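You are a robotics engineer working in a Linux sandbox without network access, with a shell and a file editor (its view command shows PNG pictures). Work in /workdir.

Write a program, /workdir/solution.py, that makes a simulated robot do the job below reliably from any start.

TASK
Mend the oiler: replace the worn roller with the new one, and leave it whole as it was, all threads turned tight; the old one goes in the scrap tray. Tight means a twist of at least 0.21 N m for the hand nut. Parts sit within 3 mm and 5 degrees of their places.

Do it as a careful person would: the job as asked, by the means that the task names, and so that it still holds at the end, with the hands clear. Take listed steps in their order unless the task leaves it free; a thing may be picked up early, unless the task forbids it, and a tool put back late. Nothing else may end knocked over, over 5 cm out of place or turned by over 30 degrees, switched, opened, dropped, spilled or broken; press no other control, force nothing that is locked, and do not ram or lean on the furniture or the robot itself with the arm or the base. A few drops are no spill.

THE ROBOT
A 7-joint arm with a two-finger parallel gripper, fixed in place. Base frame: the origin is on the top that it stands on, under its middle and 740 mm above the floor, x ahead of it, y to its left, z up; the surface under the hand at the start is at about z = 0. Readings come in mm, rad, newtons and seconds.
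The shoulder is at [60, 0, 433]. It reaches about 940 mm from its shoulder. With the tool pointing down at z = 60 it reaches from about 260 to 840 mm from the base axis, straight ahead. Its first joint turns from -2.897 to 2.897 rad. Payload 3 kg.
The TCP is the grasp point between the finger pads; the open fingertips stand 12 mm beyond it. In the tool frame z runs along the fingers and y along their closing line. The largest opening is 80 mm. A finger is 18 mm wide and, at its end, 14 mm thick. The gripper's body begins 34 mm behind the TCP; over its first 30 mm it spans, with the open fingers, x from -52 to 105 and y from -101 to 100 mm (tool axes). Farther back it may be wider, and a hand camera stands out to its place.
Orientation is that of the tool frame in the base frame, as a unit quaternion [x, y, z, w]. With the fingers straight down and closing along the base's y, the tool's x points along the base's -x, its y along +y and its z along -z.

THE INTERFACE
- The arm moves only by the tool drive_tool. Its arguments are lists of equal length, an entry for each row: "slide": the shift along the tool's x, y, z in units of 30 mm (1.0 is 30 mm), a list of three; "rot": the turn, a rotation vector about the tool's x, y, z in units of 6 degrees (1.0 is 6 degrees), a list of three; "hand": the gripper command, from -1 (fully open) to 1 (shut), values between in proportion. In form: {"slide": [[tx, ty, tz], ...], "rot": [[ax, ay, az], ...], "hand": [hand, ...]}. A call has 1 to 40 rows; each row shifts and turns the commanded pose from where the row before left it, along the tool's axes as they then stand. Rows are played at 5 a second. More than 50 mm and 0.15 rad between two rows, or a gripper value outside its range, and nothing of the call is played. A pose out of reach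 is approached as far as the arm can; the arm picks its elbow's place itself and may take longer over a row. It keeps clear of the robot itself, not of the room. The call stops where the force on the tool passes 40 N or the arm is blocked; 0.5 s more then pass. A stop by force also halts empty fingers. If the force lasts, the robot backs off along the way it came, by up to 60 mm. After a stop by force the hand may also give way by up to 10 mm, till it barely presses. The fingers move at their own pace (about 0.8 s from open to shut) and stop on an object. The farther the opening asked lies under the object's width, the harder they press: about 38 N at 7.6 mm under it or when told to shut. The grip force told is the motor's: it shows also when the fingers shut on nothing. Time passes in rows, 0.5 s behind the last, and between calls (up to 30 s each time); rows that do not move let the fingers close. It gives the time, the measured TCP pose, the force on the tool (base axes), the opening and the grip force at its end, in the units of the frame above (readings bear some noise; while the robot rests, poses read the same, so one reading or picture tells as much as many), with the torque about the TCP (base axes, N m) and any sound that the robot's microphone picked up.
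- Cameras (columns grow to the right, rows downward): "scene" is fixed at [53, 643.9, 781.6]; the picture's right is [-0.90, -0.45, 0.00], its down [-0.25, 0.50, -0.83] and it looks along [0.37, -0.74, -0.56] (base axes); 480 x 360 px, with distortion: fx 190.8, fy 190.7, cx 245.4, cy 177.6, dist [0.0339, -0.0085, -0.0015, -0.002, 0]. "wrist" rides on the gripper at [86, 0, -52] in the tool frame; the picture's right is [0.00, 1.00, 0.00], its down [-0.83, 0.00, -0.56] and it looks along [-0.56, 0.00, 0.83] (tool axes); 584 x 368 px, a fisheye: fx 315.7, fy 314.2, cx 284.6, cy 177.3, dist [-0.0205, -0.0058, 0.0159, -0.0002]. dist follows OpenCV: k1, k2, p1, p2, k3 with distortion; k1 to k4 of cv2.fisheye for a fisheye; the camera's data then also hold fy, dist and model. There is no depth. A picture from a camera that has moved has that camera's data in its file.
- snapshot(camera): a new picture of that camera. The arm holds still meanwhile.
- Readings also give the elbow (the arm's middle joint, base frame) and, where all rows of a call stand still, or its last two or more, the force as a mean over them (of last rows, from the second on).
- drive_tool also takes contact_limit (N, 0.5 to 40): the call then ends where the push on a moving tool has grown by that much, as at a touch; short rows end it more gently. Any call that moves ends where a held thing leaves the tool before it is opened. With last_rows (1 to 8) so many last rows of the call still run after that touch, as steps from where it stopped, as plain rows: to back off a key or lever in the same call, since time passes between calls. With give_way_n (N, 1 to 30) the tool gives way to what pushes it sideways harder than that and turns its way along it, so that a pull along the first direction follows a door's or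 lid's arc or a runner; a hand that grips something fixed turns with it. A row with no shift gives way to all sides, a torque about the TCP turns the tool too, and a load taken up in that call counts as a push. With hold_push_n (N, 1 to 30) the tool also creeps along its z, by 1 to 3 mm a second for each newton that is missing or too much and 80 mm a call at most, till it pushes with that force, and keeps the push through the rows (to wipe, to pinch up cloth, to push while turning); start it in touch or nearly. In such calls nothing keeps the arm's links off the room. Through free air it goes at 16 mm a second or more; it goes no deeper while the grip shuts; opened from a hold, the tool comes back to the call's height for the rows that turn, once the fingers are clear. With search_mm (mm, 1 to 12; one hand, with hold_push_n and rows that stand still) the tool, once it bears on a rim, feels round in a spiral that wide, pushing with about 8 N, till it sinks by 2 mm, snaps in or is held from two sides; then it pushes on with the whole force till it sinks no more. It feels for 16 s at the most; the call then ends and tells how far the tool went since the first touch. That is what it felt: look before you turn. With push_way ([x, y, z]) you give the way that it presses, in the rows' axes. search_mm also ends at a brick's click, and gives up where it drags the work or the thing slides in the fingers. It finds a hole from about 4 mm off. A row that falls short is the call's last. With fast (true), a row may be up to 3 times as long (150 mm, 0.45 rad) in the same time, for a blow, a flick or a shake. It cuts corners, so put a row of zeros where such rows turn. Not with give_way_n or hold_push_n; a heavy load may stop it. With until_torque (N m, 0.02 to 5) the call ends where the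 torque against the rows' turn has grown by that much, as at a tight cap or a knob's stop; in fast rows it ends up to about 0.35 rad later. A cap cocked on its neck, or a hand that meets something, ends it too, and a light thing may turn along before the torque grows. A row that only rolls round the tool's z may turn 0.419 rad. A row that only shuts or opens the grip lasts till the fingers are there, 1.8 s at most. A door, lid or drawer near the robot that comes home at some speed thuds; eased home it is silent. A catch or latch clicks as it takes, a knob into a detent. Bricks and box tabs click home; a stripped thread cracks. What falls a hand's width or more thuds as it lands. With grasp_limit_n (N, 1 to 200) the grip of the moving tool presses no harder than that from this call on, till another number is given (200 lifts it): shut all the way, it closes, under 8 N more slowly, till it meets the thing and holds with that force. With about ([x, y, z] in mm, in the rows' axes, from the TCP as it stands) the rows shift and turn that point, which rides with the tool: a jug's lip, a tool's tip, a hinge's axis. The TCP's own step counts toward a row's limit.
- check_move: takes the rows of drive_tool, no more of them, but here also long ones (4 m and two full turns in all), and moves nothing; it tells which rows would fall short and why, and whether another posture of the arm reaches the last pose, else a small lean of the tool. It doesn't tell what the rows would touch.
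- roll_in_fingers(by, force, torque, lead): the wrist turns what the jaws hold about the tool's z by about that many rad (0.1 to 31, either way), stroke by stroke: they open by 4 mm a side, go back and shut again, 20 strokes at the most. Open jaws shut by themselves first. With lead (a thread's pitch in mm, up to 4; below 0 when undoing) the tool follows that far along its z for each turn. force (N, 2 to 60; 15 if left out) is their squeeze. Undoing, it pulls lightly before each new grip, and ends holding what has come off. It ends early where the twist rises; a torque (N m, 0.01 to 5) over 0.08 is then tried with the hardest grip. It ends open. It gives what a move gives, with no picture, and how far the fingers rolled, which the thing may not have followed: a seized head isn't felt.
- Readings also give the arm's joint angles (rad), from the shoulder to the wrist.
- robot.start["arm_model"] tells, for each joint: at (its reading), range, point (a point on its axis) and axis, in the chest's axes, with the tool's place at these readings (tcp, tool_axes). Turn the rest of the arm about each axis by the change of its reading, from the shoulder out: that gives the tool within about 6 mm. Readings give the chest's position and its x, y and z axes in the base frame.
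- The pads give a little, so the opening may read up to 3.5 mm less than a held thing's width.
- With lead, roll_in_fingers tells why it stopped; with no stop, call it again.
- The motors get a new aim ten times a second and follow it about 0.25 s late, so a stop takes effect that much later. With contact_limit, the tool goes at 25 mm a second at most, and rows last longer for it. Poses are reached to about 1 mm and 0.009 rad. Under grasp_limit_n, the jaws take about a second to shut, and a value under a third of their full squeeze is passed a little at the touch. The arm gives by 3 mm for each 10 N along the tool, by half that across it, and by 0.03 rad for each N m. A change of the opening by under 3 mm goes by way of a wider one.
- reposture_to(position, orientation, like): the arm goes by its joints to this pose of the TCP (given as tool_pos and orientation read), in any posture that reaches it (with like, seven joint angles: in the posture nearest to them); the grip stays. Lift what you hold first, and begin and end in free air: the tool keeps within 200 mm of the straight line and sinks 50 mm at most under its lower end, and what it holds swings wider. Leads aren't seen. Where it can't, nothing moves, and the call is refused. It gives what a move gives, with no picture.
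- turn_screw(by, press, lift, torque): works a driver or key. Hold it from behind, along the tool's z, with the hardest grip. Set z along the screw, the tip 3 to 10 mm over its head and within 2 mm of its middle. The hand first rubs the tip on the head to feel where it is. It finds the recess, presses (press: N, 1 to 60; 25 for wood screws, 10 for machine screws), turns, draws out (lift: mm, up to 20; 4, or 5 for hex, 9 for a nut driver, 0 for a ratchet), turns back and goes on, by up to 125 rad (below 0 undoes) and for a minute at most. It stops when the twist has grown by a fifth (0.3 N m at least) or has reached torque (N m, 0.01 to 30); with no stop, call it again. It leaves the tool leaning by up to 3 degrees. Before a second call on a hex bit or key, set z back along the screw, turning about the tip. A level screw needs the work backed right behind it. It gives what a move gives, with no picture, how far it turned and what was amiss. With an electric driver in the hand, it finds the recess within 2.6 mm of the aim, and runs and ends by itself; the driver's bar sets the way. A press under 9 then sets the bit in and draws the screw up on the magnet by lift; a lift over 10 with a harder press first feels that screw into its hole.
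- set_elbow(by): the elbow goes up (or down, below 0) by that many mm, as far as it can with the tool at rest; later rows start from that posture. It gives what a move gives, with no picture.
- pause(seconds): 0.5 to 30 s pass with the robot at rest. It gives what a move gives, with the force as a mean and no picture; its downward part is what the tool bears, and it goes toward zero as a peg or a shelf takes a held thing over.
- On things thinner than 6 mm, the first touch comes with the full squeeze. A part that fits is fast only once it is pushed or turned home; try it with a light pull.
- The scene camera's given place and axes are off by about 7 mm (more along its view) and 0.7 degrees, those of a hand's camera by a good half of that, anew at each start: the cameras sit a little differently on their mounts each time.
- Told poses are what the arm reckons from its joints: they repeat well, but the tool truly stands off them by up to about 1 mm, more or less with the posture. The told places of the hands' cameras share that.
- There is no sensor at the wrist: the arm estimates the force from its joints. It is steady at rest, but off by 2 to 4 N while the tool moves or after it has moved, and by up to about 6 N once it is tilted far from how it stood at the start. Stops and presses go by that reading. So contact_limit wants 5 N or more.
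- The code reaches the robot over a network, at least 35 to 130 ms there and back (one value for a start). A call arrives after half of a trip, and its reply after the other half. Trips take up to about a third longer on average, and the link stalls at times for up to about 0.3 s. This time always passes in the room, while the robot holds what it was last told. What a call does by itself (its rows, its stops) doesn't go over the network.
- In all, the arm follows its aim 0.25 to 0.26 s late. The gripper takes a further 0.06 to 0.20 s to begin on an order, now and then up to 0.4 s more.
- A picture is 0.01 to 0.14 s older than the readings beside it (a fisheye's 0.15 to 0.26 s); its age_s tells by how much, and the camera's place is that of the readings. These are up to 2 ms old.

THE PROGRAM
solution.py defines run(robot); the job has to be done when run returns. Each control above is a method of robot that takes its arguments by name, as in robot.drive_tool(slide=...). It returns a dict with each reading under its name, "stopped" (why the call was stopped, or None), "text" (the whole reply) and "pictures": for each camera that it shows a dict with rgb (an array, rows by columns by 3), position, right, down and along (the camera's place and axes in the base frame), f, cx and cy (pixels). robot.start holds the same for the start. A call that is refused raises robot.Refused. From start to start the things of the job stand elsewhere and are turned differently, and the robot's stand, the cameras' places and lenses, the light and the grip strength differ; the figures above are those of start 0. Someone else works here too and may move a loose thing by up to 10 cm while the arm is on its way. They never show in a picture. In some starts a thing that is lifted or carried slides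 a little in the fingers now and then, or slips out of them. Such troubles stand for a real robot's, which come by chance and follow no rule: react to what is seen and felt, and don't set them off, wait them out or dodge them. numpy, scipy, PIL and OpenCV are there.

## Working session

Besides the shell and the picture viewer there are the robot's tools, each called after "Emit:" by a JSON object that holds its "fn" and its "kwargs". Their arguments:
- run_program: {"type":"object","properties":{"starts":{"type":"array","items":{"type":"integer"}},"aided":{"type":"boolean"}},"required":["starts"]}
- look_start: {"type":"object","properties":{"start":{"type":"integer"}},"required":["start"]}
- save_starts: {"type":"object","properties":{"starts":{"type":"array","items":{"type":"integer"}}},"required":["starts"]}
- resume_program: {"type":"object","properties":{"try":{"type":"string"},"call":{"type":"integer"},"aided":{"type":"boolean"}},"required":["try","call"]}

Start 0 reads:
clock: 0.0
tool_pos: [289.4, -338.2, 411.8]
orientation: [0.001, 1.0, 0.0, 0.0]
wrist_force: [0.0, 0.0, 0.0]
torque: [0.0, 0.0, 0.0]
finger_gap: 79.9
finger_force: 0.0
joint angles: [-0.965, -0.4, -0.009, 2.539, -0.003, 1.002, -0.97]
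elbow: [33.0, 37.9, 756.0]
chest position: [-0.0, -0.1, 433.0]
chest axes: [[1.0, 0.0, 0.0], [0.0, 1.0, 0.0], [0.0, 0.0, 1.0]]
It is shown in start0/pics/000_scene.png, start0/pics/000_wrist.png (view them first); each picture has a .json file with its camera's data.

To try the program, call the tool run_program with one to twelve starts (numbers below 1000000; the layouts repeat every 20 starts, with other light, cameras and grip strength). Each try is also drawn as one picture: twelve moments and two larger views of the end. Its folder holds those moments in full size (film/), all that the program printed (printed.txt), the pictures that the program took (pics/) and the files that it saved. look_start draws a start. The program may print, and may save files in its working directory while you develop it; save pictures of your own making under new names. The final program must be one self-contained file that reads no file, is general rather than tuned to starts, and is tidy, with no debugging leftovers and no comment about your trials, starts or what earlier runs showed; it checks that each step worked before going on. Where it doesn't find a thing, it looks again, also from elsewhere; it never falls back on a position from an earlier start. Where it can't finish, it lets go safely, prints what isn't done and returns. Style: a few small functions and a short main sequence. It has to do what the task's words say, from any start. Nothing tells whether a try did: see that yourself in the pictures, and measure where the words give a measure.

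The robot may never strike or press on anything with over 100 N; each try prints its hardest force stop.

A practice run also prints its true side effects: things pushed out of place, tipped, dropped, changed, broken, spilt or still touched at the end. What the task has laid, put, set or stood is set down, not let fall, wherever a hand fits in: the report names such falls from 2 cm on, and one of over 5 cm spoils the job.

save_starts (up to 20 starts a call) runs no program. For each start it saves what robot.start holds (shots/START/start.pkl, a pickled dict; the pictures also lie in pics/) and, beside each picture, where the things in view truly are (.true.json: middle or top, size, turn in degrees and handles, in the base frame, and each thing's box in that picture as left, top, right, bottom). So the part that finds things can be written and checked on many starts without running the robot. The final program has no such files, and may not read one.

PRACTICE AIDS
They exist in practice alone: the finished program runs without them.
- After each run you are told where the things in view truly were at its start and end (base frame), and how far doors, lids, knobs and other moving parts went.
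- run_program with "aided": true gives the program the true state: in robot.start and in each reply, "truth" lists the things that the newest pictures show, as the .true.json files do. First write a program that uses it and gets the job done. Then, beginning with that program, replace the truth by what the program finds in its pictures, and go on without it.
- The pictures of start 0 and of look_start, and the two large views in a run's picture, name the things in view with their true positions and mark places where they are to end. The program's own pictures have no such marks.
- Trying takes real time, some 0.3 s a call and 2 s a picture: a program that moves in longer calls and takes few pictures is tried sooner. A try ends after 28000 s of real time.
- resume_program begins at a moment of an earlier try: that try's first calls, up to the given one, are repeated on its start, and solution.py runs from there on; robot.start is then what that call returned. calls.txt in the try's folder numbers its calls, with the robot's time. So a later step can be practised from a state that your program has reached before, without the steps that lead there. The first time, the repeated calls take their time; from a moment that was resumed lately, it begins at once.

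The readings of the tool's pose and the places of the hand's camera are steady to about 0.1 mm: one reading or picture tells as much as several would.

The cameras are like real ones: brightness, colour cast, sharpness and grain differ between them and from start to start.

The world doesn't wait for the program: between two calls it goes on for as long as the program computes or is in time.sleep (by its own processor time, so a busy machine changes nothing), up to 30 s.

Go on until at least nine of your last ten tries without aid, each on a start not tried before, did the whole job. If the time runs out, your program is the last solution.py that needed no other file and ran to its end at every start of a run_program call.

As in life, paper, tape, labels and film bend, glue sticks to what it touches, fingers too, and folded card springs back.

```bash
cd /workdir; ls -laR . | head -50; cat start0/pics/*.json; nproc; python3 -c "import cv2, numpy, scipy; print(cv2.__version__, numpy.__version__, scipy.__version__)"
```

```text
.:
total 16
drwxr-xr-x  4 agent agent 4096 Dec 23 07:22 .
drwxr-xr-x 22 root  root  4096 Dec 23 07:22 ..
drwxr-xr-x  2 agent agent 4096 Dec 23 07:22 pics
drwxr-xr-x  3 agent agent 4096 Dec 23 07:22 start0

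./pics:
total 8
drwxr-xr-x 2 agent agent 4096 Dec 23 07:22 .
drwxr-xr-x 4 agent agent 4096 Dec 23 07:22 ..

./start0:
total 12
drwxr-xr-x 3 agent agent 4096 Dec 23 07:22 .
drwxr-xr-x 4 agent agent 4096 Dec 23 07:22 ..
drwxr-xr-x 2 agent agent 4096 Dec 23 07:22 pics

./start0/pics:
total 516
drwxr-xr-x 2 agent agent   4096 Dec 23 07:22 .
drwxr-xr-x 3 agent agent   4096 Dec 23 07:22 ..
-rw-r--r-- 1 agent agent    274 Jan  1  1970 000_scene.json
-rw-r--r-- 1 agent agent 217567 Jan  1  1970 000_scene.png
-rw-r--r-- 1 agent agent    272 Jan  1  1970 000_wrist.json
-rw-r--r-- 1 agent agent 286769 Jan  1  1970 000_wrist.png
{"position": [53.0, 643.9, 781.6], "right": [-0.8951, -0.4458, 0.0], "down": [-0.2475, 0.4969, -0.8318], "along": [0.3708, -0.7446, -0.5551], "f": 190.8, "cx": 245.4, "cy": 177.6, "fy": 190.7, "dist": [0.0339, -0.0085, -0.0015, -0.002, 0], "model": "radial", "age_s": 0.102}{"position": [203.1, -337.9, 463.6], "right": [0.0027, 1.0, 0.0009], "down": [0.8264, -0.0027, 0.5631], "along": [0.5631, -0.0007, -0.8264], "f": 315.7, "cx": 284.6, "cy": 177.3, "fy": 314.2, "dist": [-0.0205, -0.0058, 0.0159, -0.0002], "model": "fisheye", "age_s": 0.231}2
4.12.0 2.3.5 1.16.1
```

View /workdir/start0/pics/000_scene.png

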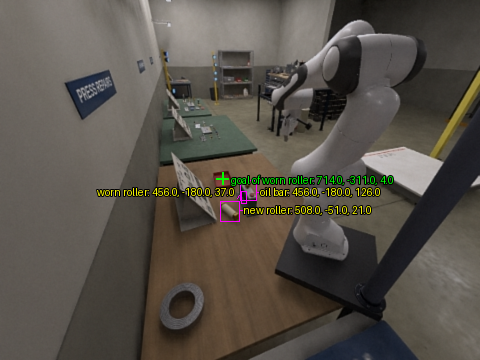

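View /workdir/start0/pics/000_wrist.png

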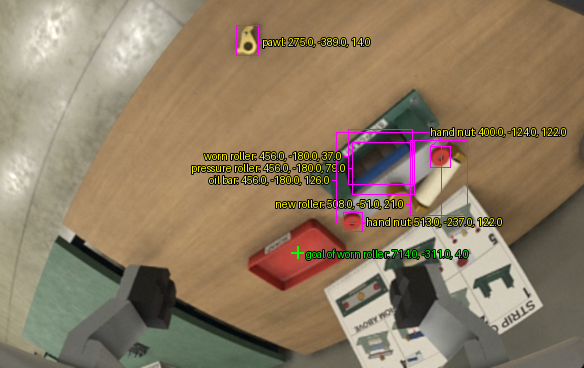

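Emit:
{"fn": "save_starts", "kwargs": {"starts": [0,1,2,3,4,5,6,7,8,9,10,11,12,13,14,15,16,17,18,19]}}

```text
shots/0: start.pkl, pics/000_scene.true.json, pics/000_wrist.true.json
shots/1: start.pkl, pics/000_scene.true.json, pics/000_wrist.true.json
shots/2: start.pkl, pics/000_scene.true.json, pics/000_wrist.true.json
shots/3: start.pkl, pics/000_scene.true.json, pics/000_wrist.true.json
shots/4: start.pkl, pics/000_scene.true.json, pics/000_wrist.true.json
shots/5: start.pkl, pics/000_scene.true.json, pics/000_wrist.true.json
shots/6: start.pkl, pics/000_scene.true.json, pics/000_wrist.true.json
shots/7: start.pkl, pics/000_scene.true.json, pics/000_wrist.true.json
shots/8: start.pkl, pics/000_scene.true.json, pics/000_wrist.true.json
shots/9: start.pkl, pics/000_scene.true.json, pics/000_wrist.true.json
shots/10: start.pkl, pics/000_scene.true.json, pics/000_wrist.true.json
shots/11: start.pkl, pics/000_scene.true.json, pics/000_wrist.true.json
shots/12: start.pkl, pics/000_scene.true.json, pics/000_wrist.true.json
shots/13: start.pkl, pics/000_scene.true.json, pics/000_wrist.true.json
shots/14: start.pkl, pics/000_scene.true.json, pics/000_wrist.true.json
shots/15: start.pkl, pics/000_scene.true.json, pics/000_wrist.true.json
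shots/16: start.pkl, pics/000_scene.true.json, pics/000_wrist.true.json
shots/17: start.pkl, pics/000_scene.true.json, pics/000_wrist.true.json
shots/18: start.pkl, pics/000_scene.true.json, pics/000_wrist.true.json
shots/19: start.pkl, pics/000_scene.true.json, pics/000_wrist.true.json
```

Emit:
{"fn": "look_start", "kwargs": {"start": 1}}

```text
clock: 0.0
tool_pos: [450.6, 269.3, 353.5]
orientation: [0.001, 1.0, 0.0, 0.0]
wrist_force: [0.0, 0.0, 0.0]
torque: [0.0, 0.0, 0.0]
finger_gap: 80.1
finger_force: 0.0
joint angles: [0.552, -0.115, 0.052, 2.419, 0.007, 0.836, 0.599]
elbow: [97.0, 27.9, 755.9]
chest position: [0.1, -0.1, 432.9]
chest axes: [[1.0, -0.0004, 0.0], [0.0004, 1.0, 0.0], [0.0, 0.0, 1.0]]
pictures: runs/002_start1/pics/000_scene.png, runs/002_start1/pics/000_wrist.png
```

```bash
cd /workdir; ls -R shots/0 runs; cat shots/0/pics/*.true.json; python3 -c "
import pickle
d=pickle.load(open('shots/0/start.pkl','rb'))
for k,v in d.items():
    if k!='pictures': print(k,v)
for k,v in d['pictures'].items():
    print(k,{a:(b if a!='rgb' else b.shape) for a,b in v.items()})
"
```

```text
runs:
002_start1

runs/002_start1:
pics

runs/002_start1/pics:
000_scene.json
000_scene.png
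000_wrist.json
000_wrist.png

shots/0:
pics
start.pkl

shots/0/pics:
000_scene.json
000_scene.png
000_scene.true.json
000_wrist.json
000_wrist.png
000_wrist.true.json
{"time_s": 0.0, "things": [{"name": "new roller", "centre": [508.0, -51.0, 21.0], "size": [140.0, 40.0, 42.0], "yaw": 158.0, "tilt": 0, "foot_top_z": [0.0, 42.0], "box": [220, 201, 239, 221]}, {"name": "pressure roller", "centre": [456.0, -180.0, 79.0], "size": [140.0, 40.0, 42.0], "yaw": -45.0, "tilt": 0, "foot_top_z": [58.0, 100.0]}, {"name": "oil bar", "centre": [456.0, -180.0, 126.0], "size": [184.0, 44.0, 48.0], "yaw": -45.0, "tilt": 0, "foot_top_z": [102.0, 150.0], "box": [240, 180, 256, 200]}, {"name": "hand nut", "centre": [400.0, -124.0, 122.0], "size": [28.0, 28.0, 15.0], "yaw": -45.0, "tilt": 0, "foot_top_z": [114.0, 129.0]}, {"name": "hand nut", "centre": [513.0, -237.0, 122.0], "size": [28.0, 28.0, 15.0], "yaw": -45.0, "tilt": 0, "foot_top_z": [114.0, 129.0]}, {"name": "worn roller", "centre": [456.0, -180.0, 37.0], "size": [140.0, 40.0, 42.0], "yaw": -45.0, "tilt": 0, "foot_top_z": [16.0, 58.0], "box": [241, 191, 246, 203]}, {"name": "scrap tray", "top": [714.0, -311.0, 4.0], "size": [184.0, 114.0], "yaw": -48.0}, {"name": "pawl", "centre": [275.0, -389.0, 14.0], "size": [45.0, 34.0, 27.0], "yaw": -44.0, "tilt": 0, "foot_top_z": [0.0, 27.0]}]}{"time_s": 0.0, "things": [{"name": "new roller", "centre": [508.0, -51.0, 21.0], "size": [140.0, 40.0, 42.0], "yaw": 158.0, "tilt": 0, "foot_top_z": [0.0, 42.0], "box": [410, 140, 467, 215]}, {"name": "pressure roller", "centre": [456.0, -180.0, 79.0], "size": [140.0, 40.0, 42.0], "yaw": -45.0, "tilt": 0, "foot_top_z": [58.0, 100.0], "box": [352, 142, 414, 194]}, {"name": "oil bar", "centre": [456.0, -180.0, 126.0], "size": [184.0, 44.0, 48.0], "yaw": -45.0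, "tilt": 0, "foot_top_z": [102.0, 150.0], "box": [336, 132, 441, 223]}, {"name": "hand nut", "centre": [400.0, -124.0, 122.0], "size": [28.0, 28.0, 15.0], "yaw": -45.0, "tilt": 0, "foot_top_z": [114.0, 129.0], "box": [430, 146, 450, 167]}, {"name": "hand nut", "centre": [513.0, -237.0, 122.0], "size": [28.0, 28.0, 15.0], "yaw": -45.0, "tilt": 0, "foot_top_z": [114.0, 129.0], "box": [343, 212, 362, 231]}, {"name": "worn roller", "centre": [456.0, -180.0, 37.0], "size": [140.0, 40.0, 42.0], "yaw": -45.0, "tilt": 0, "foot_top_z": [16.0, 58.0], "box": [348, 129, 412, 184]}, {"name": "scrap tray", "top": [714.0, -311.0, 4.0], "size": [184.0, 114.0], "yaw": -48.0}, {"name": "pawl", "centre": [275.0, -389.0, 14.0], "size": [45.0, 34.0, 27.0], "yaw": -44.0, "tilt": 0, "foot_top_z": [0.0, 27.0], "box": [236, 25, 258, 55]}]}stopped None
text clock: 0.0
tool_pos: [289.4, -338.2, 411.8]
orientation: [0.001, 1.0, 0.0, 0.0]
wrist_force: [0.0, 0.0, 0.0]
torque: [0.0, 0.0, 0.0]
finger_gap: 79.9
finger_force: 0.0
joint angles: [-0.965, -0.4, -0.009, 2.539, -0.003, 1.002, -0.97]
elbow: [33.0, 37.9, 756.0]
chest position: [-0.0, -0.1, 433.0]
chest axes: [[1.0, 0.0, 0.0], [0.0, 1.0, 0.0], [0.0, 0.0, 1.0]]
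clock 0.0
tool_pos [289.4, -338.2, 411.8]
orientation [0.001, 1.0, 0.0, 0.0]
wrist_force [0.0, 0.0, 0.0]
torque [0.0, 0.0, 0.0]
finger_gap 79.9
finger_force 0.0
joint angles [-0.965, -0.4, -0.009, 2.539, -0.003, 1.002, -0.97]
elbow [33.0, 37.9, 756.0]
chest position [-0.0, -0.1, 433.0]
chest axes [[1.0, 0.0, 0.0], [0.0, 1.0, 0.0], [0.0, 0.0, 1.0]]
arm_model {'at': [-0.96569, -0.39968, -0.00873, 2.53963, -0.00367, 1.00147, -0.9697], 'range': [[-2.86234, 2.86234], [-1.72788, 1.72788], [-2.86234, 2.86234], [0.10472, 3.03687], [-2.86234, 2.86234], [-0.57596, 3.12414], [-3.64774, 2.07694]], 'point': [[60.0, 0.0, 0.0], [60.0, 0.0, 0.0], [-9.9, 101.1, 291.1], [32.7, 38.2, 323.2], [239.9, -265.8, 185.7], [239.9, -265.8, 185.7], [289.6, -338.5, 78.7]], 'axis': [[0.0, 0.0, 1.0], [0.8225, 0.5688, 0.0], [-0.2213, 0.32, 0.9212], [0.827, 0.5622, 0.0034], [0.475, -0.6956, -0.539], [0.8259, 0.5638, 0.0003], [0.0003, 0.0001, -1.0]], 'slides': [False, False, False, False, False, False, False], 'tcp': [289.6, -338.4, -21.3], 'tool_axes': [[-1.0, 0.002, -0.0003], [0.002, 1.0, 0.0001], [0.0003, 0.0001, -1.0]]}
scene {'position': array([ 53. , 643.9, 781.6]), 'right': array([-0.8951, -0.4458,  0.    ]), 'down': array([-0.2475,  0.4969, -0.8318]), 'along': array([ 0.3708, -0.7446, -0.5551]), 'f': 190.8, 'cx': 245.4, 'cy': 177.6, 'fy': 190.7, 'dist': array([ 0.0339, -0.0085, -0.0015, -0.002 ,  0.    ]), 'model': 'radial', 'age_s': 0.102, 'rgb': (360, 480, 3)}
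wrist {'position': array([ 203.1, -337.9,  463.6]), 'right': array([2.7e-03, 1.0e+00, 9.0e-04]), 'down': array([ 0.8264, -0.0027,  0.5631]), 'along': array([ 5.631e-01, -7.000e-04, -8.264e-01]), 'f': 315.7, 'cx': 284.6, 'cy': 177.3, 'fy': 314.2, 'dist': array([-0.0205, -0.0058,  0.0159, -0.0002]), 'model': 'fisheye', 'age_s': 0.231, 'rgb': (368, 584, 3)}
```

View /workdir/runs/002_start1/pics/000_wrist.png

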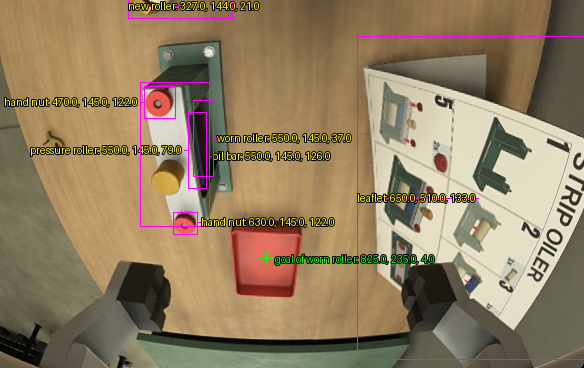

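```bash
cd /workdir; cat > tab.py <<'E'
import json,pickle,numpy as np,cv2
ims=[]
for s in range(20):
    d=pickle.load(open(f'shots/{s}/start.pkl','rb'))
    th={}
    for c in('scene','wrist'):
        for t in json.load(open(f'shots/{s}/pics/000_{c}.true.json'))['things']:
            th[(t['name'],tuple(t.get('centre',t.get('top'))))]=t
    print(s,d['tool_pos'],d['orientation'],d['pictures']['scene']['position'],d['pictures']['scene']['rgb'].shape, d['pictures']['wrist']['rgb'].shape, d['pictures']['wrist']['f'],d['pictures']['wrist']['model'])
    for k,t in sorted(th.items()): print('    ',k,t['size'],t['yaw'])
    im=d['pictures']['wrist']['rgb'][...,::-1].copy(); cv2.putText(im,str(s),(5,25),0,1,(0,255,255),2); ims.append(cv2.resize(im,(584,368)))
for j in range(0,20,9):
    sub=ims[j:j+9]; sub+= [np.zeros_like(ims[0])]*(9-len(sub))
    cv2.imwrite(f'pics/m{j}.png',np.vstack([np.hstack(sub[i:i+3]) for i in (0,3,6)]))
E
python3 tab.py
```

```text
0 [289.4, -338.2, 411.8] [0.001, 1.0, 0.0, 0.0] [ 53.  643.9 781.6] (360, 480, 3) (368, 584, 3) 315.7 fisheye
     ('hand nut', (400.0, -124.0, 122.0)) [28.0, 28.0, 15.0] -45.0
     ('hand nut', (513.0, -237.0, 122.0)) [28.0, 28.0, 15.0] -45.0
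     ('new roller', (508.0, -51.0, 21.0)) [140.0, 40.0, 42.0] 158.0
     ('oil bar', (456.0, -180.0, 126.0)) [184.0, 44.0, 48.0] -45.0
     ('pawl', (275.0, -389.0, 14.0)) [45.0, 34.0, 27.0] -44.0
     ('pressure roller', (456.0, -180.0, 79.0)) [140.0, 40.0, 42.0] -45.0
     ('scrap tray', (714.0, -311.0, 4.0)) [184.0, 114.0] -48.0
     ('worn roller', (456.0, -180.0, 37.0)) [140.0, 40.0, 42.0] -45.0
1 [450.6, 269.3, 353.5] [0.001, 1.0, 0.0, 0.0] [  56.3 -496.8  622. ] (360, 480, 3) (368, 584, 3) 315.7 fisheye
     ('hand nut', (470.0, 145.0, 122.0)) [28.0, 28.0, 15.0] 0.0
     ('hand nut', (630.0, 145.0, 122.0)) [28.0, 28.0, 15.0] 0.0
     ('leaflet', (650.0, 510.0, 133.0)) [420.0, 193.0, 265.0] 13.0
     ('new roller', (327.0, 144.0, 21.0)) [140.0, 40.0, 42.0] -44.0
     ('oil bar', (550.0, 145.0, 126.0)) [184.0, 44.0, 48.0] 0.0
     ('pressure roller', (550.0, 145.0, 79.0)) [140.0, 40.0, 42.0] 0.0
     ('scrap tray', (825.0, 235.0, 4.0)) [184.0, 114.0] -3.0
     ('worn roller', (550.0, 145.0, 37.0)) [140.0, 40.0, 42.0] 0.0
2 [478.0, 82.9, 326.2] [0.001, 1.0, 0.0, 0.0] [  54.4 -643.6  623.8] (360, 480, 3) (368, 584, 3) 315.7 fisheye
     ('hand nut', (470.0, 194.0, 122.0)) [28.0, 28.0, 15.0] -135.0
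     ('hand nut', (583.0, 307.0, 122.0)) [28.0, 28.0, 15.0] -135.0
     ('leaflet', (813.0, 46.0, 133.0)) [420.0, 193.0, 265.0] -146.0
     ('new roller', (649.0, 154.0, 21.0)) [140.0, 40.0, 42.0] 57.0
     ('oil bar', (527.0, 251.0, 126.0)) [184.0, 44.0, 48.0] -135.0
     ('scrap tray', (396.0, -7.0, 4.0)) [184.0, 114.0] -138.0
     ('scrap tray', (396.0, -7.0, 18.0)) [190.0, 120.0, 35.0] -138.0
     ('worn roller', (527.0, 251.0, 37.0)) [140.0, 40.0, 42.0] -135.0
3 [104.1, -434.7, 397.5] [-0.001, 1.0, 0.0, 0.0] [  53.4 -647.5  619.1] (360, 480, 3) (368, 584, 3) 315.7 fisheye
     ('hand nut', (95.0, -630.0, 122.0)) [28.0, 28.0, 15.0] -90.0
     ('hand nut', (95.0, -470.0, 122.0)) [28.0, 28.0, 15.0] -90.0
     ('new roller', (77.0, -232.0, 21.0)) [140.0, 40.0, 42.0] -56.0
     ('oil bar', (95.0, -550.0, 126.0)) [184.0, 44.0, 48.0] -90.0
     ('pressure roller', (95.0, -550.0, 79.0)) [140.0, 40.0, 42.0] -90.0
     ('scrap tray', (185.0, -825.0, 4.0)) [184.0, 114.0] -93.0
     ('worn roller', (95.0, -550.0, 37.0)) [140.0, 40.0, 42.0] -90.0
4 [484.0, 225.7, 308.1] [0.002, 1.0, 0.0, 0.0] [ 400.6 -493.6  621. ] (360, 480, 3) (368, 584, 3) 315.7 fisheye
     ('hand nut', (420.0, 245.0, 122.0)) [28.0, 28.0, 15.0] 0.0
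     ('hand nut', (580.0, 245.0, 122.0)) [28.0, 28.0, 15.0] 0.0
     ('new roller', (432.0, 82.0, 21.0)) [140.0, 40.0, 42.0] -116.0
     ('oil bar', (500.0, 245.0, 126.0)) [184.0, 44.0, 48.0] 0.0
     ('pawl', (519.0, -30.0, 14.0)) [45.0, 34.0, 27.0] 1.0
     ('pressure roller', (500.0, 245.0, 79.0)) [140.0, 40.0, 42.0] 0.0
     ('scrap tray', (775.0, 335.0, 4.0)) [184.0, 114.0] -3.0
     ('scrap tray', (775.0, 335.0, 18.0)) [190.0, 120.0, 35.0] -3.0
     ('worn roller', (500.0, 245.0, 37.0)) [140.0, 40.0, 42.0] 0.0
5 [440.9, -202.4, 329.5] [0.0, 1.0, 0.0, 0.0] [225.  496.2 620.9] (360, 480, 3) (368, 584, 3) 315.7 fisheye
     ('hand nut', (435.0, -159.0, 122.0)) [28.0, 28.0, 15.0] -45.0
     ('hand nut', (548.0, -272.0, 122.0)) [28.0, 28.0, 15.0] -45.0
     ('new roller', (383.0, 73.0, 21.0)) [140.0, 40.0, 42.0] -90.0
     ('oil bar', (491.0, -216.0, 126.0)) [184.0, 44.0, 48.0] -45.0
     ('pawl', (311.0, -424.0, 14.0)) [45.0, 34.0, 27.0] -44.0
     ('pressure roller', (491.0, -216.0, 79.0)) [140.0, 40.0, 42.0] -45.0
     ('scrap tray', (750.0, -346.0, 4.0)) [184.0, 114.0] -48.0
     ('worn roller', (491.0, -216.0, 37.0)) [140.0, 40.0, 42.0] -45.0
6 [352.6, 348.6, 318.3] [0.001, 1.0, 0.0, 0.0] [ 398.1 -492.2  624.9] (360, 480, 3) (368, 584, 3) 315.7 fisheye
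     ('hand nut', (420.0, 245.0, 122.0)) [28.0, 28.0, 15.0] 0.0
     ('hand nut', (580.0, 245.0, 122.0)) [28.0, 28.0, 15.0] 0.0
     ('leaflet', (526.0, 571.0, 133.0)) [420.0, 193.0, 265.0] 6.0
     ('new roller', (284.0, 287.0, 21.0)) [140.0, 40.0, 42.0] 50.0
     ('oil bar', (500.0, 245.0, 126.0)) [184.0, 44.0, 48.0] 0.0
     ('pressure roller', (500.0, 245.0, 79.0)) [140.0, 40.0, 42.0] 0.0
     ('scrap tray', (775.0, 335.0, 4.0)) [184.0, 114.0] -3.0
     ('worn roller', (500.0, 245.0, 37.0)) [140.0, 40.0, 42.0] 0.0
7 [490.7, 170.5, 336.4] [0.0, 1.0, 0.0, 0.0] [ 401.2 -642.   624.9] (360, 480, 3) (368, 584, 3) 315.7 fisheye
     ('hand nut', (470.0, 145.0, 122.0)) [28.0, 28.0, 15.0] 0.0
     ('hand nut', (630.0, 145.0, 122.0)) [28.0, 28.0, 15.0] 0.0
     ('leaflet', (489.0, 454.0, 133.0)) [420.0, 193.0, 265.0] 0.0
     ('new roller', (378.0, 247.0, 21.0)) [140.0, 40.0, 42.0] 102.0
     ('oil bar', (550.0, 145.0, 126.0)) [184.0, 44.0, 48.0] 0.0
     ('pressure roller', (550.0, 145.0, 79.0)) [140.0, 40.0, 42.0] 0.0
     ('scrap tray', (825.0, 235.0, 4.0)) [184.0, 114.0] -3.0
     ('worn roller', (550.0, 145.0, 37.0)) [140.0, 40.0, 42.0] 0.0
8 [142.4, 363.4, 351.8] [0.0, 1.0, 0.0, 0.0] [ 398.6 -492.6  623. ] (360, 480, 3) (368, 584, 3) 315.7 fisheye
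     ('hand nut', (470.0, 245.0, 122.0)) [28.0, 28.0, 15.0] 0.0
     ('hand nut', (630.0, 245.0, 122.0)) [28.0, 28.0, 15.0] 0.0
     ('new roller', (345.0, 361.0, 21.0)) [140.0, 40.0, 42.0] -24.0
     ('oil bar', (550.0, 245.0, 126.0)) [184.0, 44.0, 48.0] 0.0
     ('pressure roller', (550.0, 245.0, 79.0)) [140.0, 40.0, 42.0] 0.0
     ('scrap tray', (825.0, 335.0, 4.0)) [184.0, 114.0] -3.0
     ('steel strip coil', (70.0, 650.0, 20.0)) [146.0, 146.0, 40.0] 0.0
     ('worn roller', (550.0, 245.0, 37.0)) [140.0, 40.0, 42.0] 0.0
9 [438.4, 323.4, 354.9] [0.001, 1.0, 0.0, -0.001] [222.2 497.7 618.6] (360, 480, 3) (368, 584, 3) 315.7 fisheye
     ('hand nut', (245.0, 320.0, 122.0)) [28.0, 28.0, 15.0] -90.0
     ('hand nut', (245.0, 480.0, 122.0)) [28.0, 28.0, 15.0] -90.0
     ('leaflet', (520.0, 377.0, 133.0)) [420.0, 193.0, 265.0] -88.0
     ('new roller', (228.0, 683.0, 21.0)) [140.0, 40.0, 42.0] -17.0
     ('oil bar', (245.0, 400.0, 126.0)) [184.0, 44.0, 48.0] -90.0
     ('pressure roller', (245.0, 400.0, 79.0)) [140.0, 40.0, 42.0] -90.0
     ('scrap tray', (335.0, 125.0, 4.0)) [184.0, 114.0] -93.0
     ('scrap tray', (335.0, 125.0, 18.0)) [190.0, 120.0, 35.0] -93.0
     ('worn roller', (245.0, 400.0, 37.0)) [140.0, 40.0, 42.0] -90.0
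10 [-21.3, 400.4, 413.8] [0.0, 1.0, 0.0, -0.001] [217.8 499.1 778.3] (360, 480, 3) (368, 584, 3) 315.7 fisheye
     ('hand nut', (245.0, 320.0, 122.0)) [28.0, 28.0, 15.0] -90.0
     ('hand nut', (245.0, 480.0, 122.0)) [28.0, 28.0, 15.0] -90.0
     ('new roller', (341.0, 709.0, 21.0)) [140.0, 40.0, 42.0] 120.0
     ('oil bar', (245.0, 400.0, 126.0)) [184.0, 44.0, 48.0] -90.0
     ('pawl', (-30.0, 380.0, 14.0)) [45.0, 34.0, 27.0] -89.0
     ('pressure roller', (245.0, 400.0, 79.0)) [140.0, 40.0, 42.0] -90.0
     ('scrap tray', (335.0, 125.0, 4.0)) [184.0, 114.0] -93.0
     ('worn roller', (245.0, 400.0, 37.0)) [140.0, 40.0, 42.0] -90.0
11 [484.0, 33.4, 375.8] [0.0, 1.0, 0.0, 0.0] [ 223.6 -495.3  620.5] (360, 480, 3) (368, 584, 3) 315.7 fisheye
     ('hand nut', (329.0, -18.0, 122.0)) [28.0, 28.0, 15.0] -135.0
     ('hand nut', (442.0, 95.0, 122.0)) [28.0, 28.0, 15.0] -135.0
     ('leaflet', (582.0, -249.0, 133.0)) [420.0, 193.0, 265.0] -127.0
     ('new roller', (695.0, 139.0, 21.0)) [140.0, 40.0, 42.0] 64.0
     ('oil bar', (385.0, 39.0, 126.0)) [184.0, 44.0, 48.0] -135.0
     ('pressure roller', (385.0, 39.0, 79.0)) [140.0, 40.0, 42.0] -135.0
     ('scrap tray', (255.0, -219.0, 4.0)) [184.0, 114.0] -138.0
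     ('worn roller', (385.0, 39.0, 37.0)) [140.0, 40.0, 42.0] -135.0
12 [273.7, 284.7, 376.1] [-0.001, 1.0, 0.0, 0.0] [ 224.1 -644.6  781.4] (360, 480, 3) (368, 584, 3) 315.7 fisheye
     ('hand nut', (477.0, 187.0, 122.0)) [28.0, 28.0, 15.0] 45.0
     ('hand nut', (590.0, 301.0, 122.0)) [28.0, 28.0, 15.0] 45.0
     ('leaflet', (331.0, 525.0, 133.0)) [420.0, 193.0, 265.0] 37.0
     ('new roller', (400.0, 272.0, 21.0)) [140.0, 40.0, 42.0] -147.0
     ('oil bar', (534.0, 244.0, 126.0)) [184.0, 44.0, 48.0] 45.0
     ('pressure roller', (534.0, 244.0, 79.0)) [140.0, 40.0, 42.0] 45.0
     ('scrap tray', (665.0, 502.0, 4.0)) [184.0, 114.0] 42.0
     ('worn roller', (534.0, 244.0, 37.0)) [140.0, 40.0, 42.0] 45.0
13 [524.6, -44.2, 373.0] [0.0, 1.0, 0.0, -0.001] [  52.9 -644.1  621.2] (360, 480, 3) (368, 584, 3) 315.7 fisheye
     ('hand nut', (506.0, -159.0, 122.0)) [28.0, 28.0, 15.0] -45.0
     ('hand nut', (619.0, -272.0, 122.0)) [28.0, 28.0, 15.0] -45.0
     ('leaflet', (842.0, -65.0, 133.0)) [420.0, 193.0, 265.0] -39.0
     ('new roller', (454.0, -270.0, 21.0)) [140.0, 40.0, 42.0] 132.0
     ('oil bar', (562.0, -216.0, 126.0)) [184.0, 44.0, 48.0] -45.0
     ('pressure roller', (562.0, -216.0, 79.0)) [140.0, 40.0, 42.0] -45.0
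     ('scrap tray', (820.0, -346.0, 4.0)) [184.0, 114.0] -48.0
     ('worn roller', (562.0, -216.0, 37.0)) [140.0, 40.0, 42.0] -45.0
14 [241.1, 365.1, 413.3] [-0.001, 1.0, -0.001, 0.0] [ 399.7 -492.2  623.8] (360, 480, 3) (368, 584, 3) 315.7 fisheye
     ('hand nut', (370.0, 195.0, 122.0)) [28.0, 28.0, 15.0] 0.0
     ('hand nut', (530.0, 195.0, 122.0)) [28.0, 28.0, 15.0] 0.0
     ('new roller', (326.0, 320.0, 21.0)) [140.0, 40.0, 42.0] -145.0
     ('oil bar', (450.0, 195.0, 126.0)) [184.0, 44.0, 48.0] 0.0
     ('pressure roller', (450.0, 195.0, 79.0)) [140.0, 40.0, 42.0] 0.0
     ('scrap tray', (725.0, 285.0, 4.0)) [184.0, 114.0] -3.0
     ('worn roller', (450.0, 195.0, 37.0)) [140.0, 40.0, 42.0] 0.0
15 [189.8, 382.4, 348.2] [0.002, 1.0, 0.0, 0.0] [ 225.  -643.6  625.6] (360, 480, 3) (368, 584, 3) 315.7 fisheye
     ('hand nut', (470.0, 195.0, 122.0)) [28.0, 28.0, 15.0] 0.0
     ('hand nut', (630.0, 195.0, 122.0)) [28.0, 28.0, 15.0] 0.0
     ('new roller', (527.0, 341.0, 21.0)) [140.0, 40.0, 42.0] -39.0
     ('oil bar', (550.0, 195.0, 126.0)) [184.0, 44.0, 48.0] 0.0
     ('pressure roller', (550.0, 195.0, 79.0)) [140.0, 40.0, 42.0] 0.0
     ('scrap tray', (825.0, 285.0, 4.0)) [184.0, 114.0] -3.0
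     ('steel strip coil', (70.0, 600.0, 20.0)) [146.0, 146.0, 40.0] 0.0
     ('worn roller', (550.0, 195.0, 37.0)) [140.0, 40.0, 42.0] 0.0
16 [466.1, 134.7, 330.5] [0.0, 1.0, 0.0, 0.0] [ 403.4 -493.8  622.1] (360, 480, 3) (368, 584, 3) 315.7 fisheye
     ('hand nut', (265.0, 400.0, 122.0)) [28.0, 28.0, 15.0] 45.0
     ('hand nut', (378.0, 513.0, 122.0)) [28.0, 28.0, 15.0] 45.0
     ('new roller', (347.0, 272.0, 21.0)) [140.0, 40.0, 42.0] -171.0
     ('oil bar', (322.0, 456.0, 126.0)) [184.0, 44.0, 48.0] 45.0
     ('pawl', (530.0, 276.0, 14.0)) [45.0, 34.0, 27.0] 46.0
     ('pressure roller', (322.0, 456.0, 79.0)) [140.0, 40.0, 42.0] 45.0
     ('scrap tray', (452.0, 714.0, 4.0)) [184.0, 114.0] 42.0
     ('worn roller', (322.0, 456.0, 37.0)) [140.0, 40.0, 42.0] 45.0
17 [427.3, 267.5, 337.3] [0.0, 1.0, 0.0, 0.0] [ 399.2 -642.6  622.7] (360, 480, 3) (368, 584, 3) 315.7 fisheye
     ('hand nut', (370.0, 145.0, 122.0)) [28.0, 28.0, 15.0] 0.0
     ('hand nut', (530.0, 145.0, 122.0)) [28.0, 28.0, 15.0] 0.0
     ('leaflet', (354.0, 454.0, 133.0)) [420.0, 193.0, 265.0] 7.0
     ('new roller', (368.0, 273.0, 21.0)) [140.0, 40.0, 42.0] 179.0
     ('oil bar', (450.0, 145.0, 126.0)) [184.0, 44.0, 48.0] 0.0
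     ('pressure roller', (450.0, 145.0, 79.0)) [140.0, 40.0, 42.0] 0.0
     ('scrap tray', (725.0, 235.0, 4.0)) [184.0, 114.0] -3.0
     ('scrap tray', (725.0, 235.0, 18.0)) [190.0, 120.0, 35.0] -3.0
     ('worn roller', (450.0, 145.0, 37.0)) [140.0, 40.0, 42.0] 0.0
18 [228.2, -308.0, 371.3] [0.001, 1.0, 0.0, 0.0] [221.9 494.  780.9] (360, 480, 3) (368, 584, 3) 315.7 fisheye
     ('hand nut', (435.0, -159.0, 122.0)) [28.0, 28.0, 15.0] -45.0
     ('hand nut', (548.0, -272.0, 122.0)) [28.0, 28.0, 15.0] -45.0
     ('new roller', (284.0, -135.0, 21.0)) [140.0, 40.0, 42.0] -111.0
     ('oil bar', (491.0, -216.0, 126.0)) [184.0, 44.0, 48.0] -45.0
     ('pawl', (311.0, -424.0, 14.0)) [45.0, 34.0, 27.0] -44.0
     ('pressure roller', (491.0, -216.0, 79.0)) [140.0, 40.0, 42.0] -45.0
     ('scrap tray', (750.0, -346.0, 4.0)) [184.0, 114.0] -48.0
     ('worn roller', (491.0, -216.0, 37.0)) [140.0, 40.0, 42.0] -45.0
19 [465.1, 254.6, 334.1] [0.001, 1.0, 0.0, 0.0] [ 219.6 -642.4  623.3] (360, 480, 3) (368, 584, 3) 315.7 fisheye
     ('hand nut', (470.0, 245.0, 122.0)) [28.0, 28.0, 15.0] 0.0
     ('hand nut', (630.0, 245.0, 122.0)) [28.0, 28.0, 15.0] 0.0
     ('leaflet', (585.0, 566.0, 133.0)) [420.0, 193.0, 265.0] 5.0
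     ('new roller', (251.0, 456.0, 21.0)) [140.0, 40.0, 42.0] 70.0
     ('oil bar', (550.0, 245.0, 126.0)) [184.0, 44.0, 48.0] 0.0
     ('pawl', (569.0, -30.0, 14.0)) [45.0, 34.0, 27.0] 1.0
     ('pressure roller', (550.0, 245.0, 79.0)) [140.0, 40.0, 42.0] 0.0
     ('scrap tray', (825.0, 335.0, 4.0)) [184.0, 114.0] -3.0
     ('worn roller', (550.0, 245.0, 37.0)) [140.0, 40.0, 42.0] 0.0
```

View /workdir/pics/m0.png

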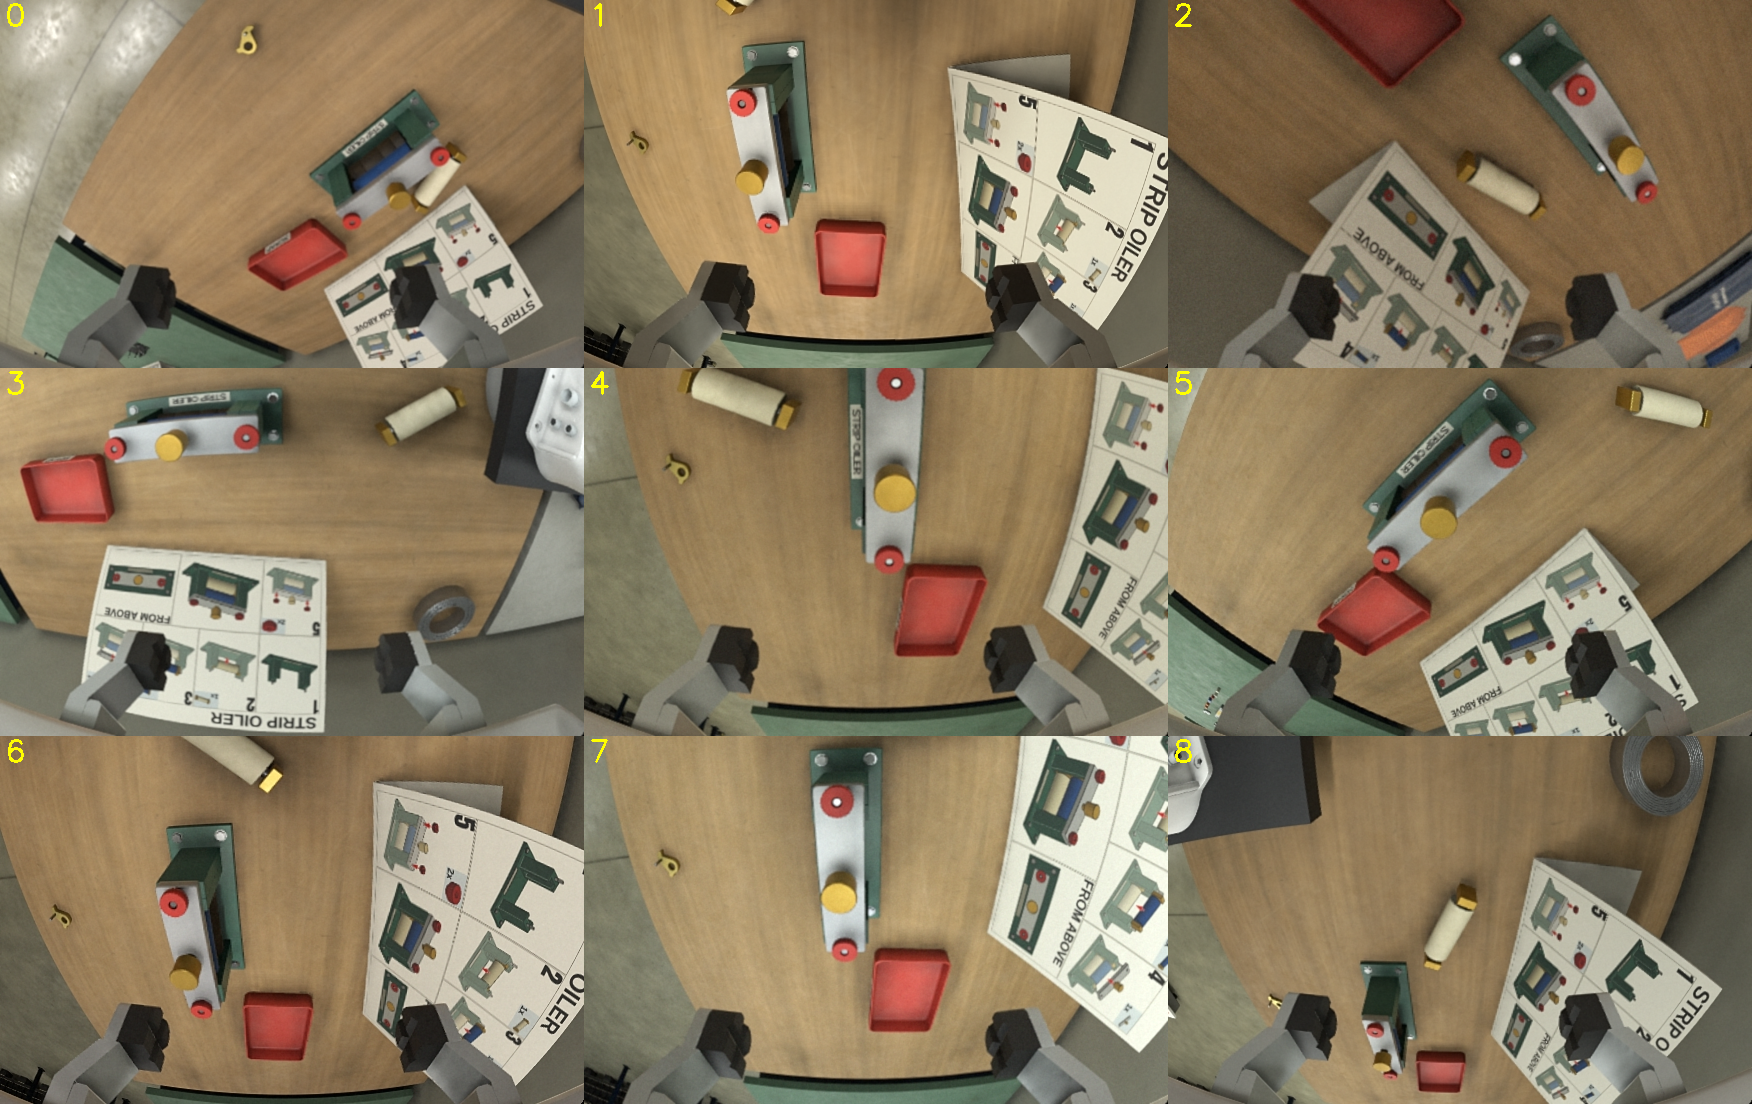

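View /workdir/pics/m9.png

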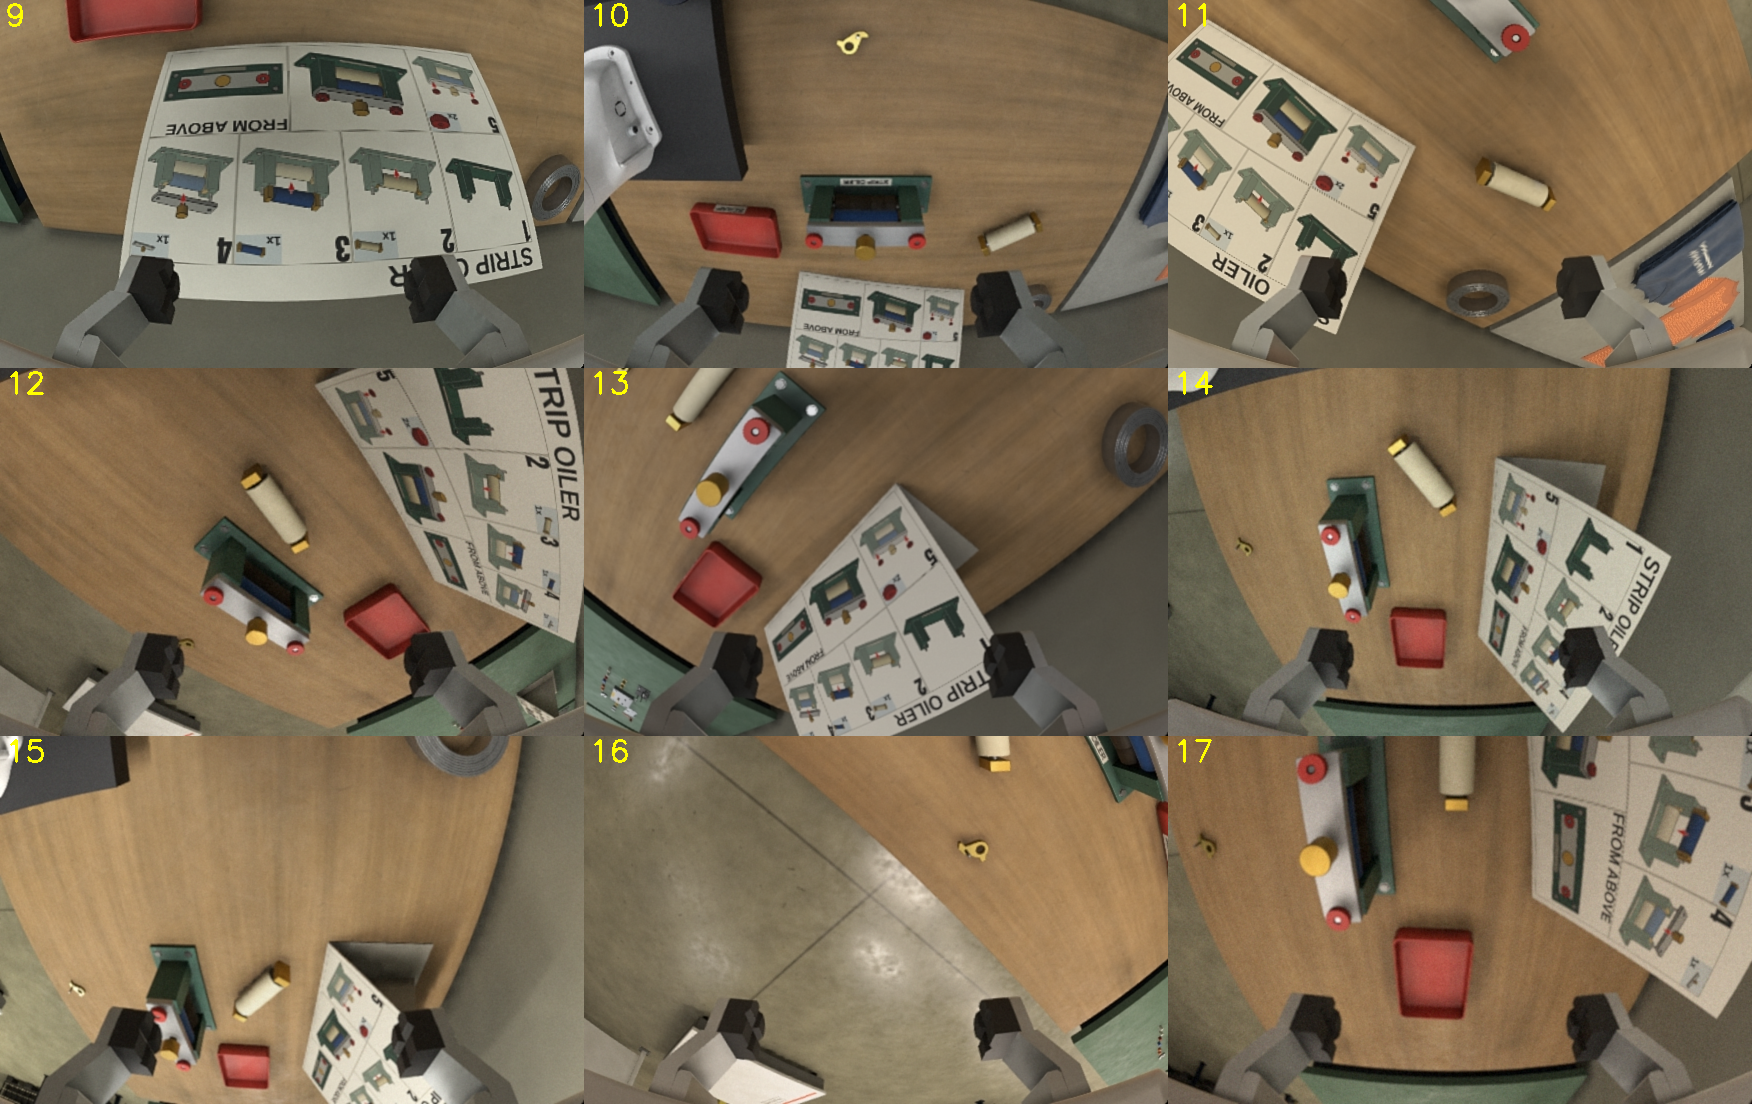

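```bash
cd /workdir; cat > m2.py <<'E'
import json,pickle,numpy as np,cv2
d=pickle.load(open(f'shots/9/start.pkl','rb'))
im=d['pictures']['wrist']['rgb'][...,::-1]
cv2.imwrite('pics/leaf.png',cv2.resize(im[30:310,110:550][::-1,::-1],None,fx=4,fy=4,interpolation=cv2.INTER_CUBIC))
ims=[]
for s in range(20):
    d=pickle.load(open(f'shots/{s}/start.pkl','rb'))
    im=d['pictures']['scene']['rgb'][...,::-1].copy(); cv2.putText(im,str(s),(5,25),0,1,(0,255,255),2); ims.append(im)
cv2.imwrite('pics/sc.png',np.vstack([np.hstack(ims[i:i+4]) for i in (0,4,8,12,16)]))
E
python3 m2.py
```

```text
(no output)
```

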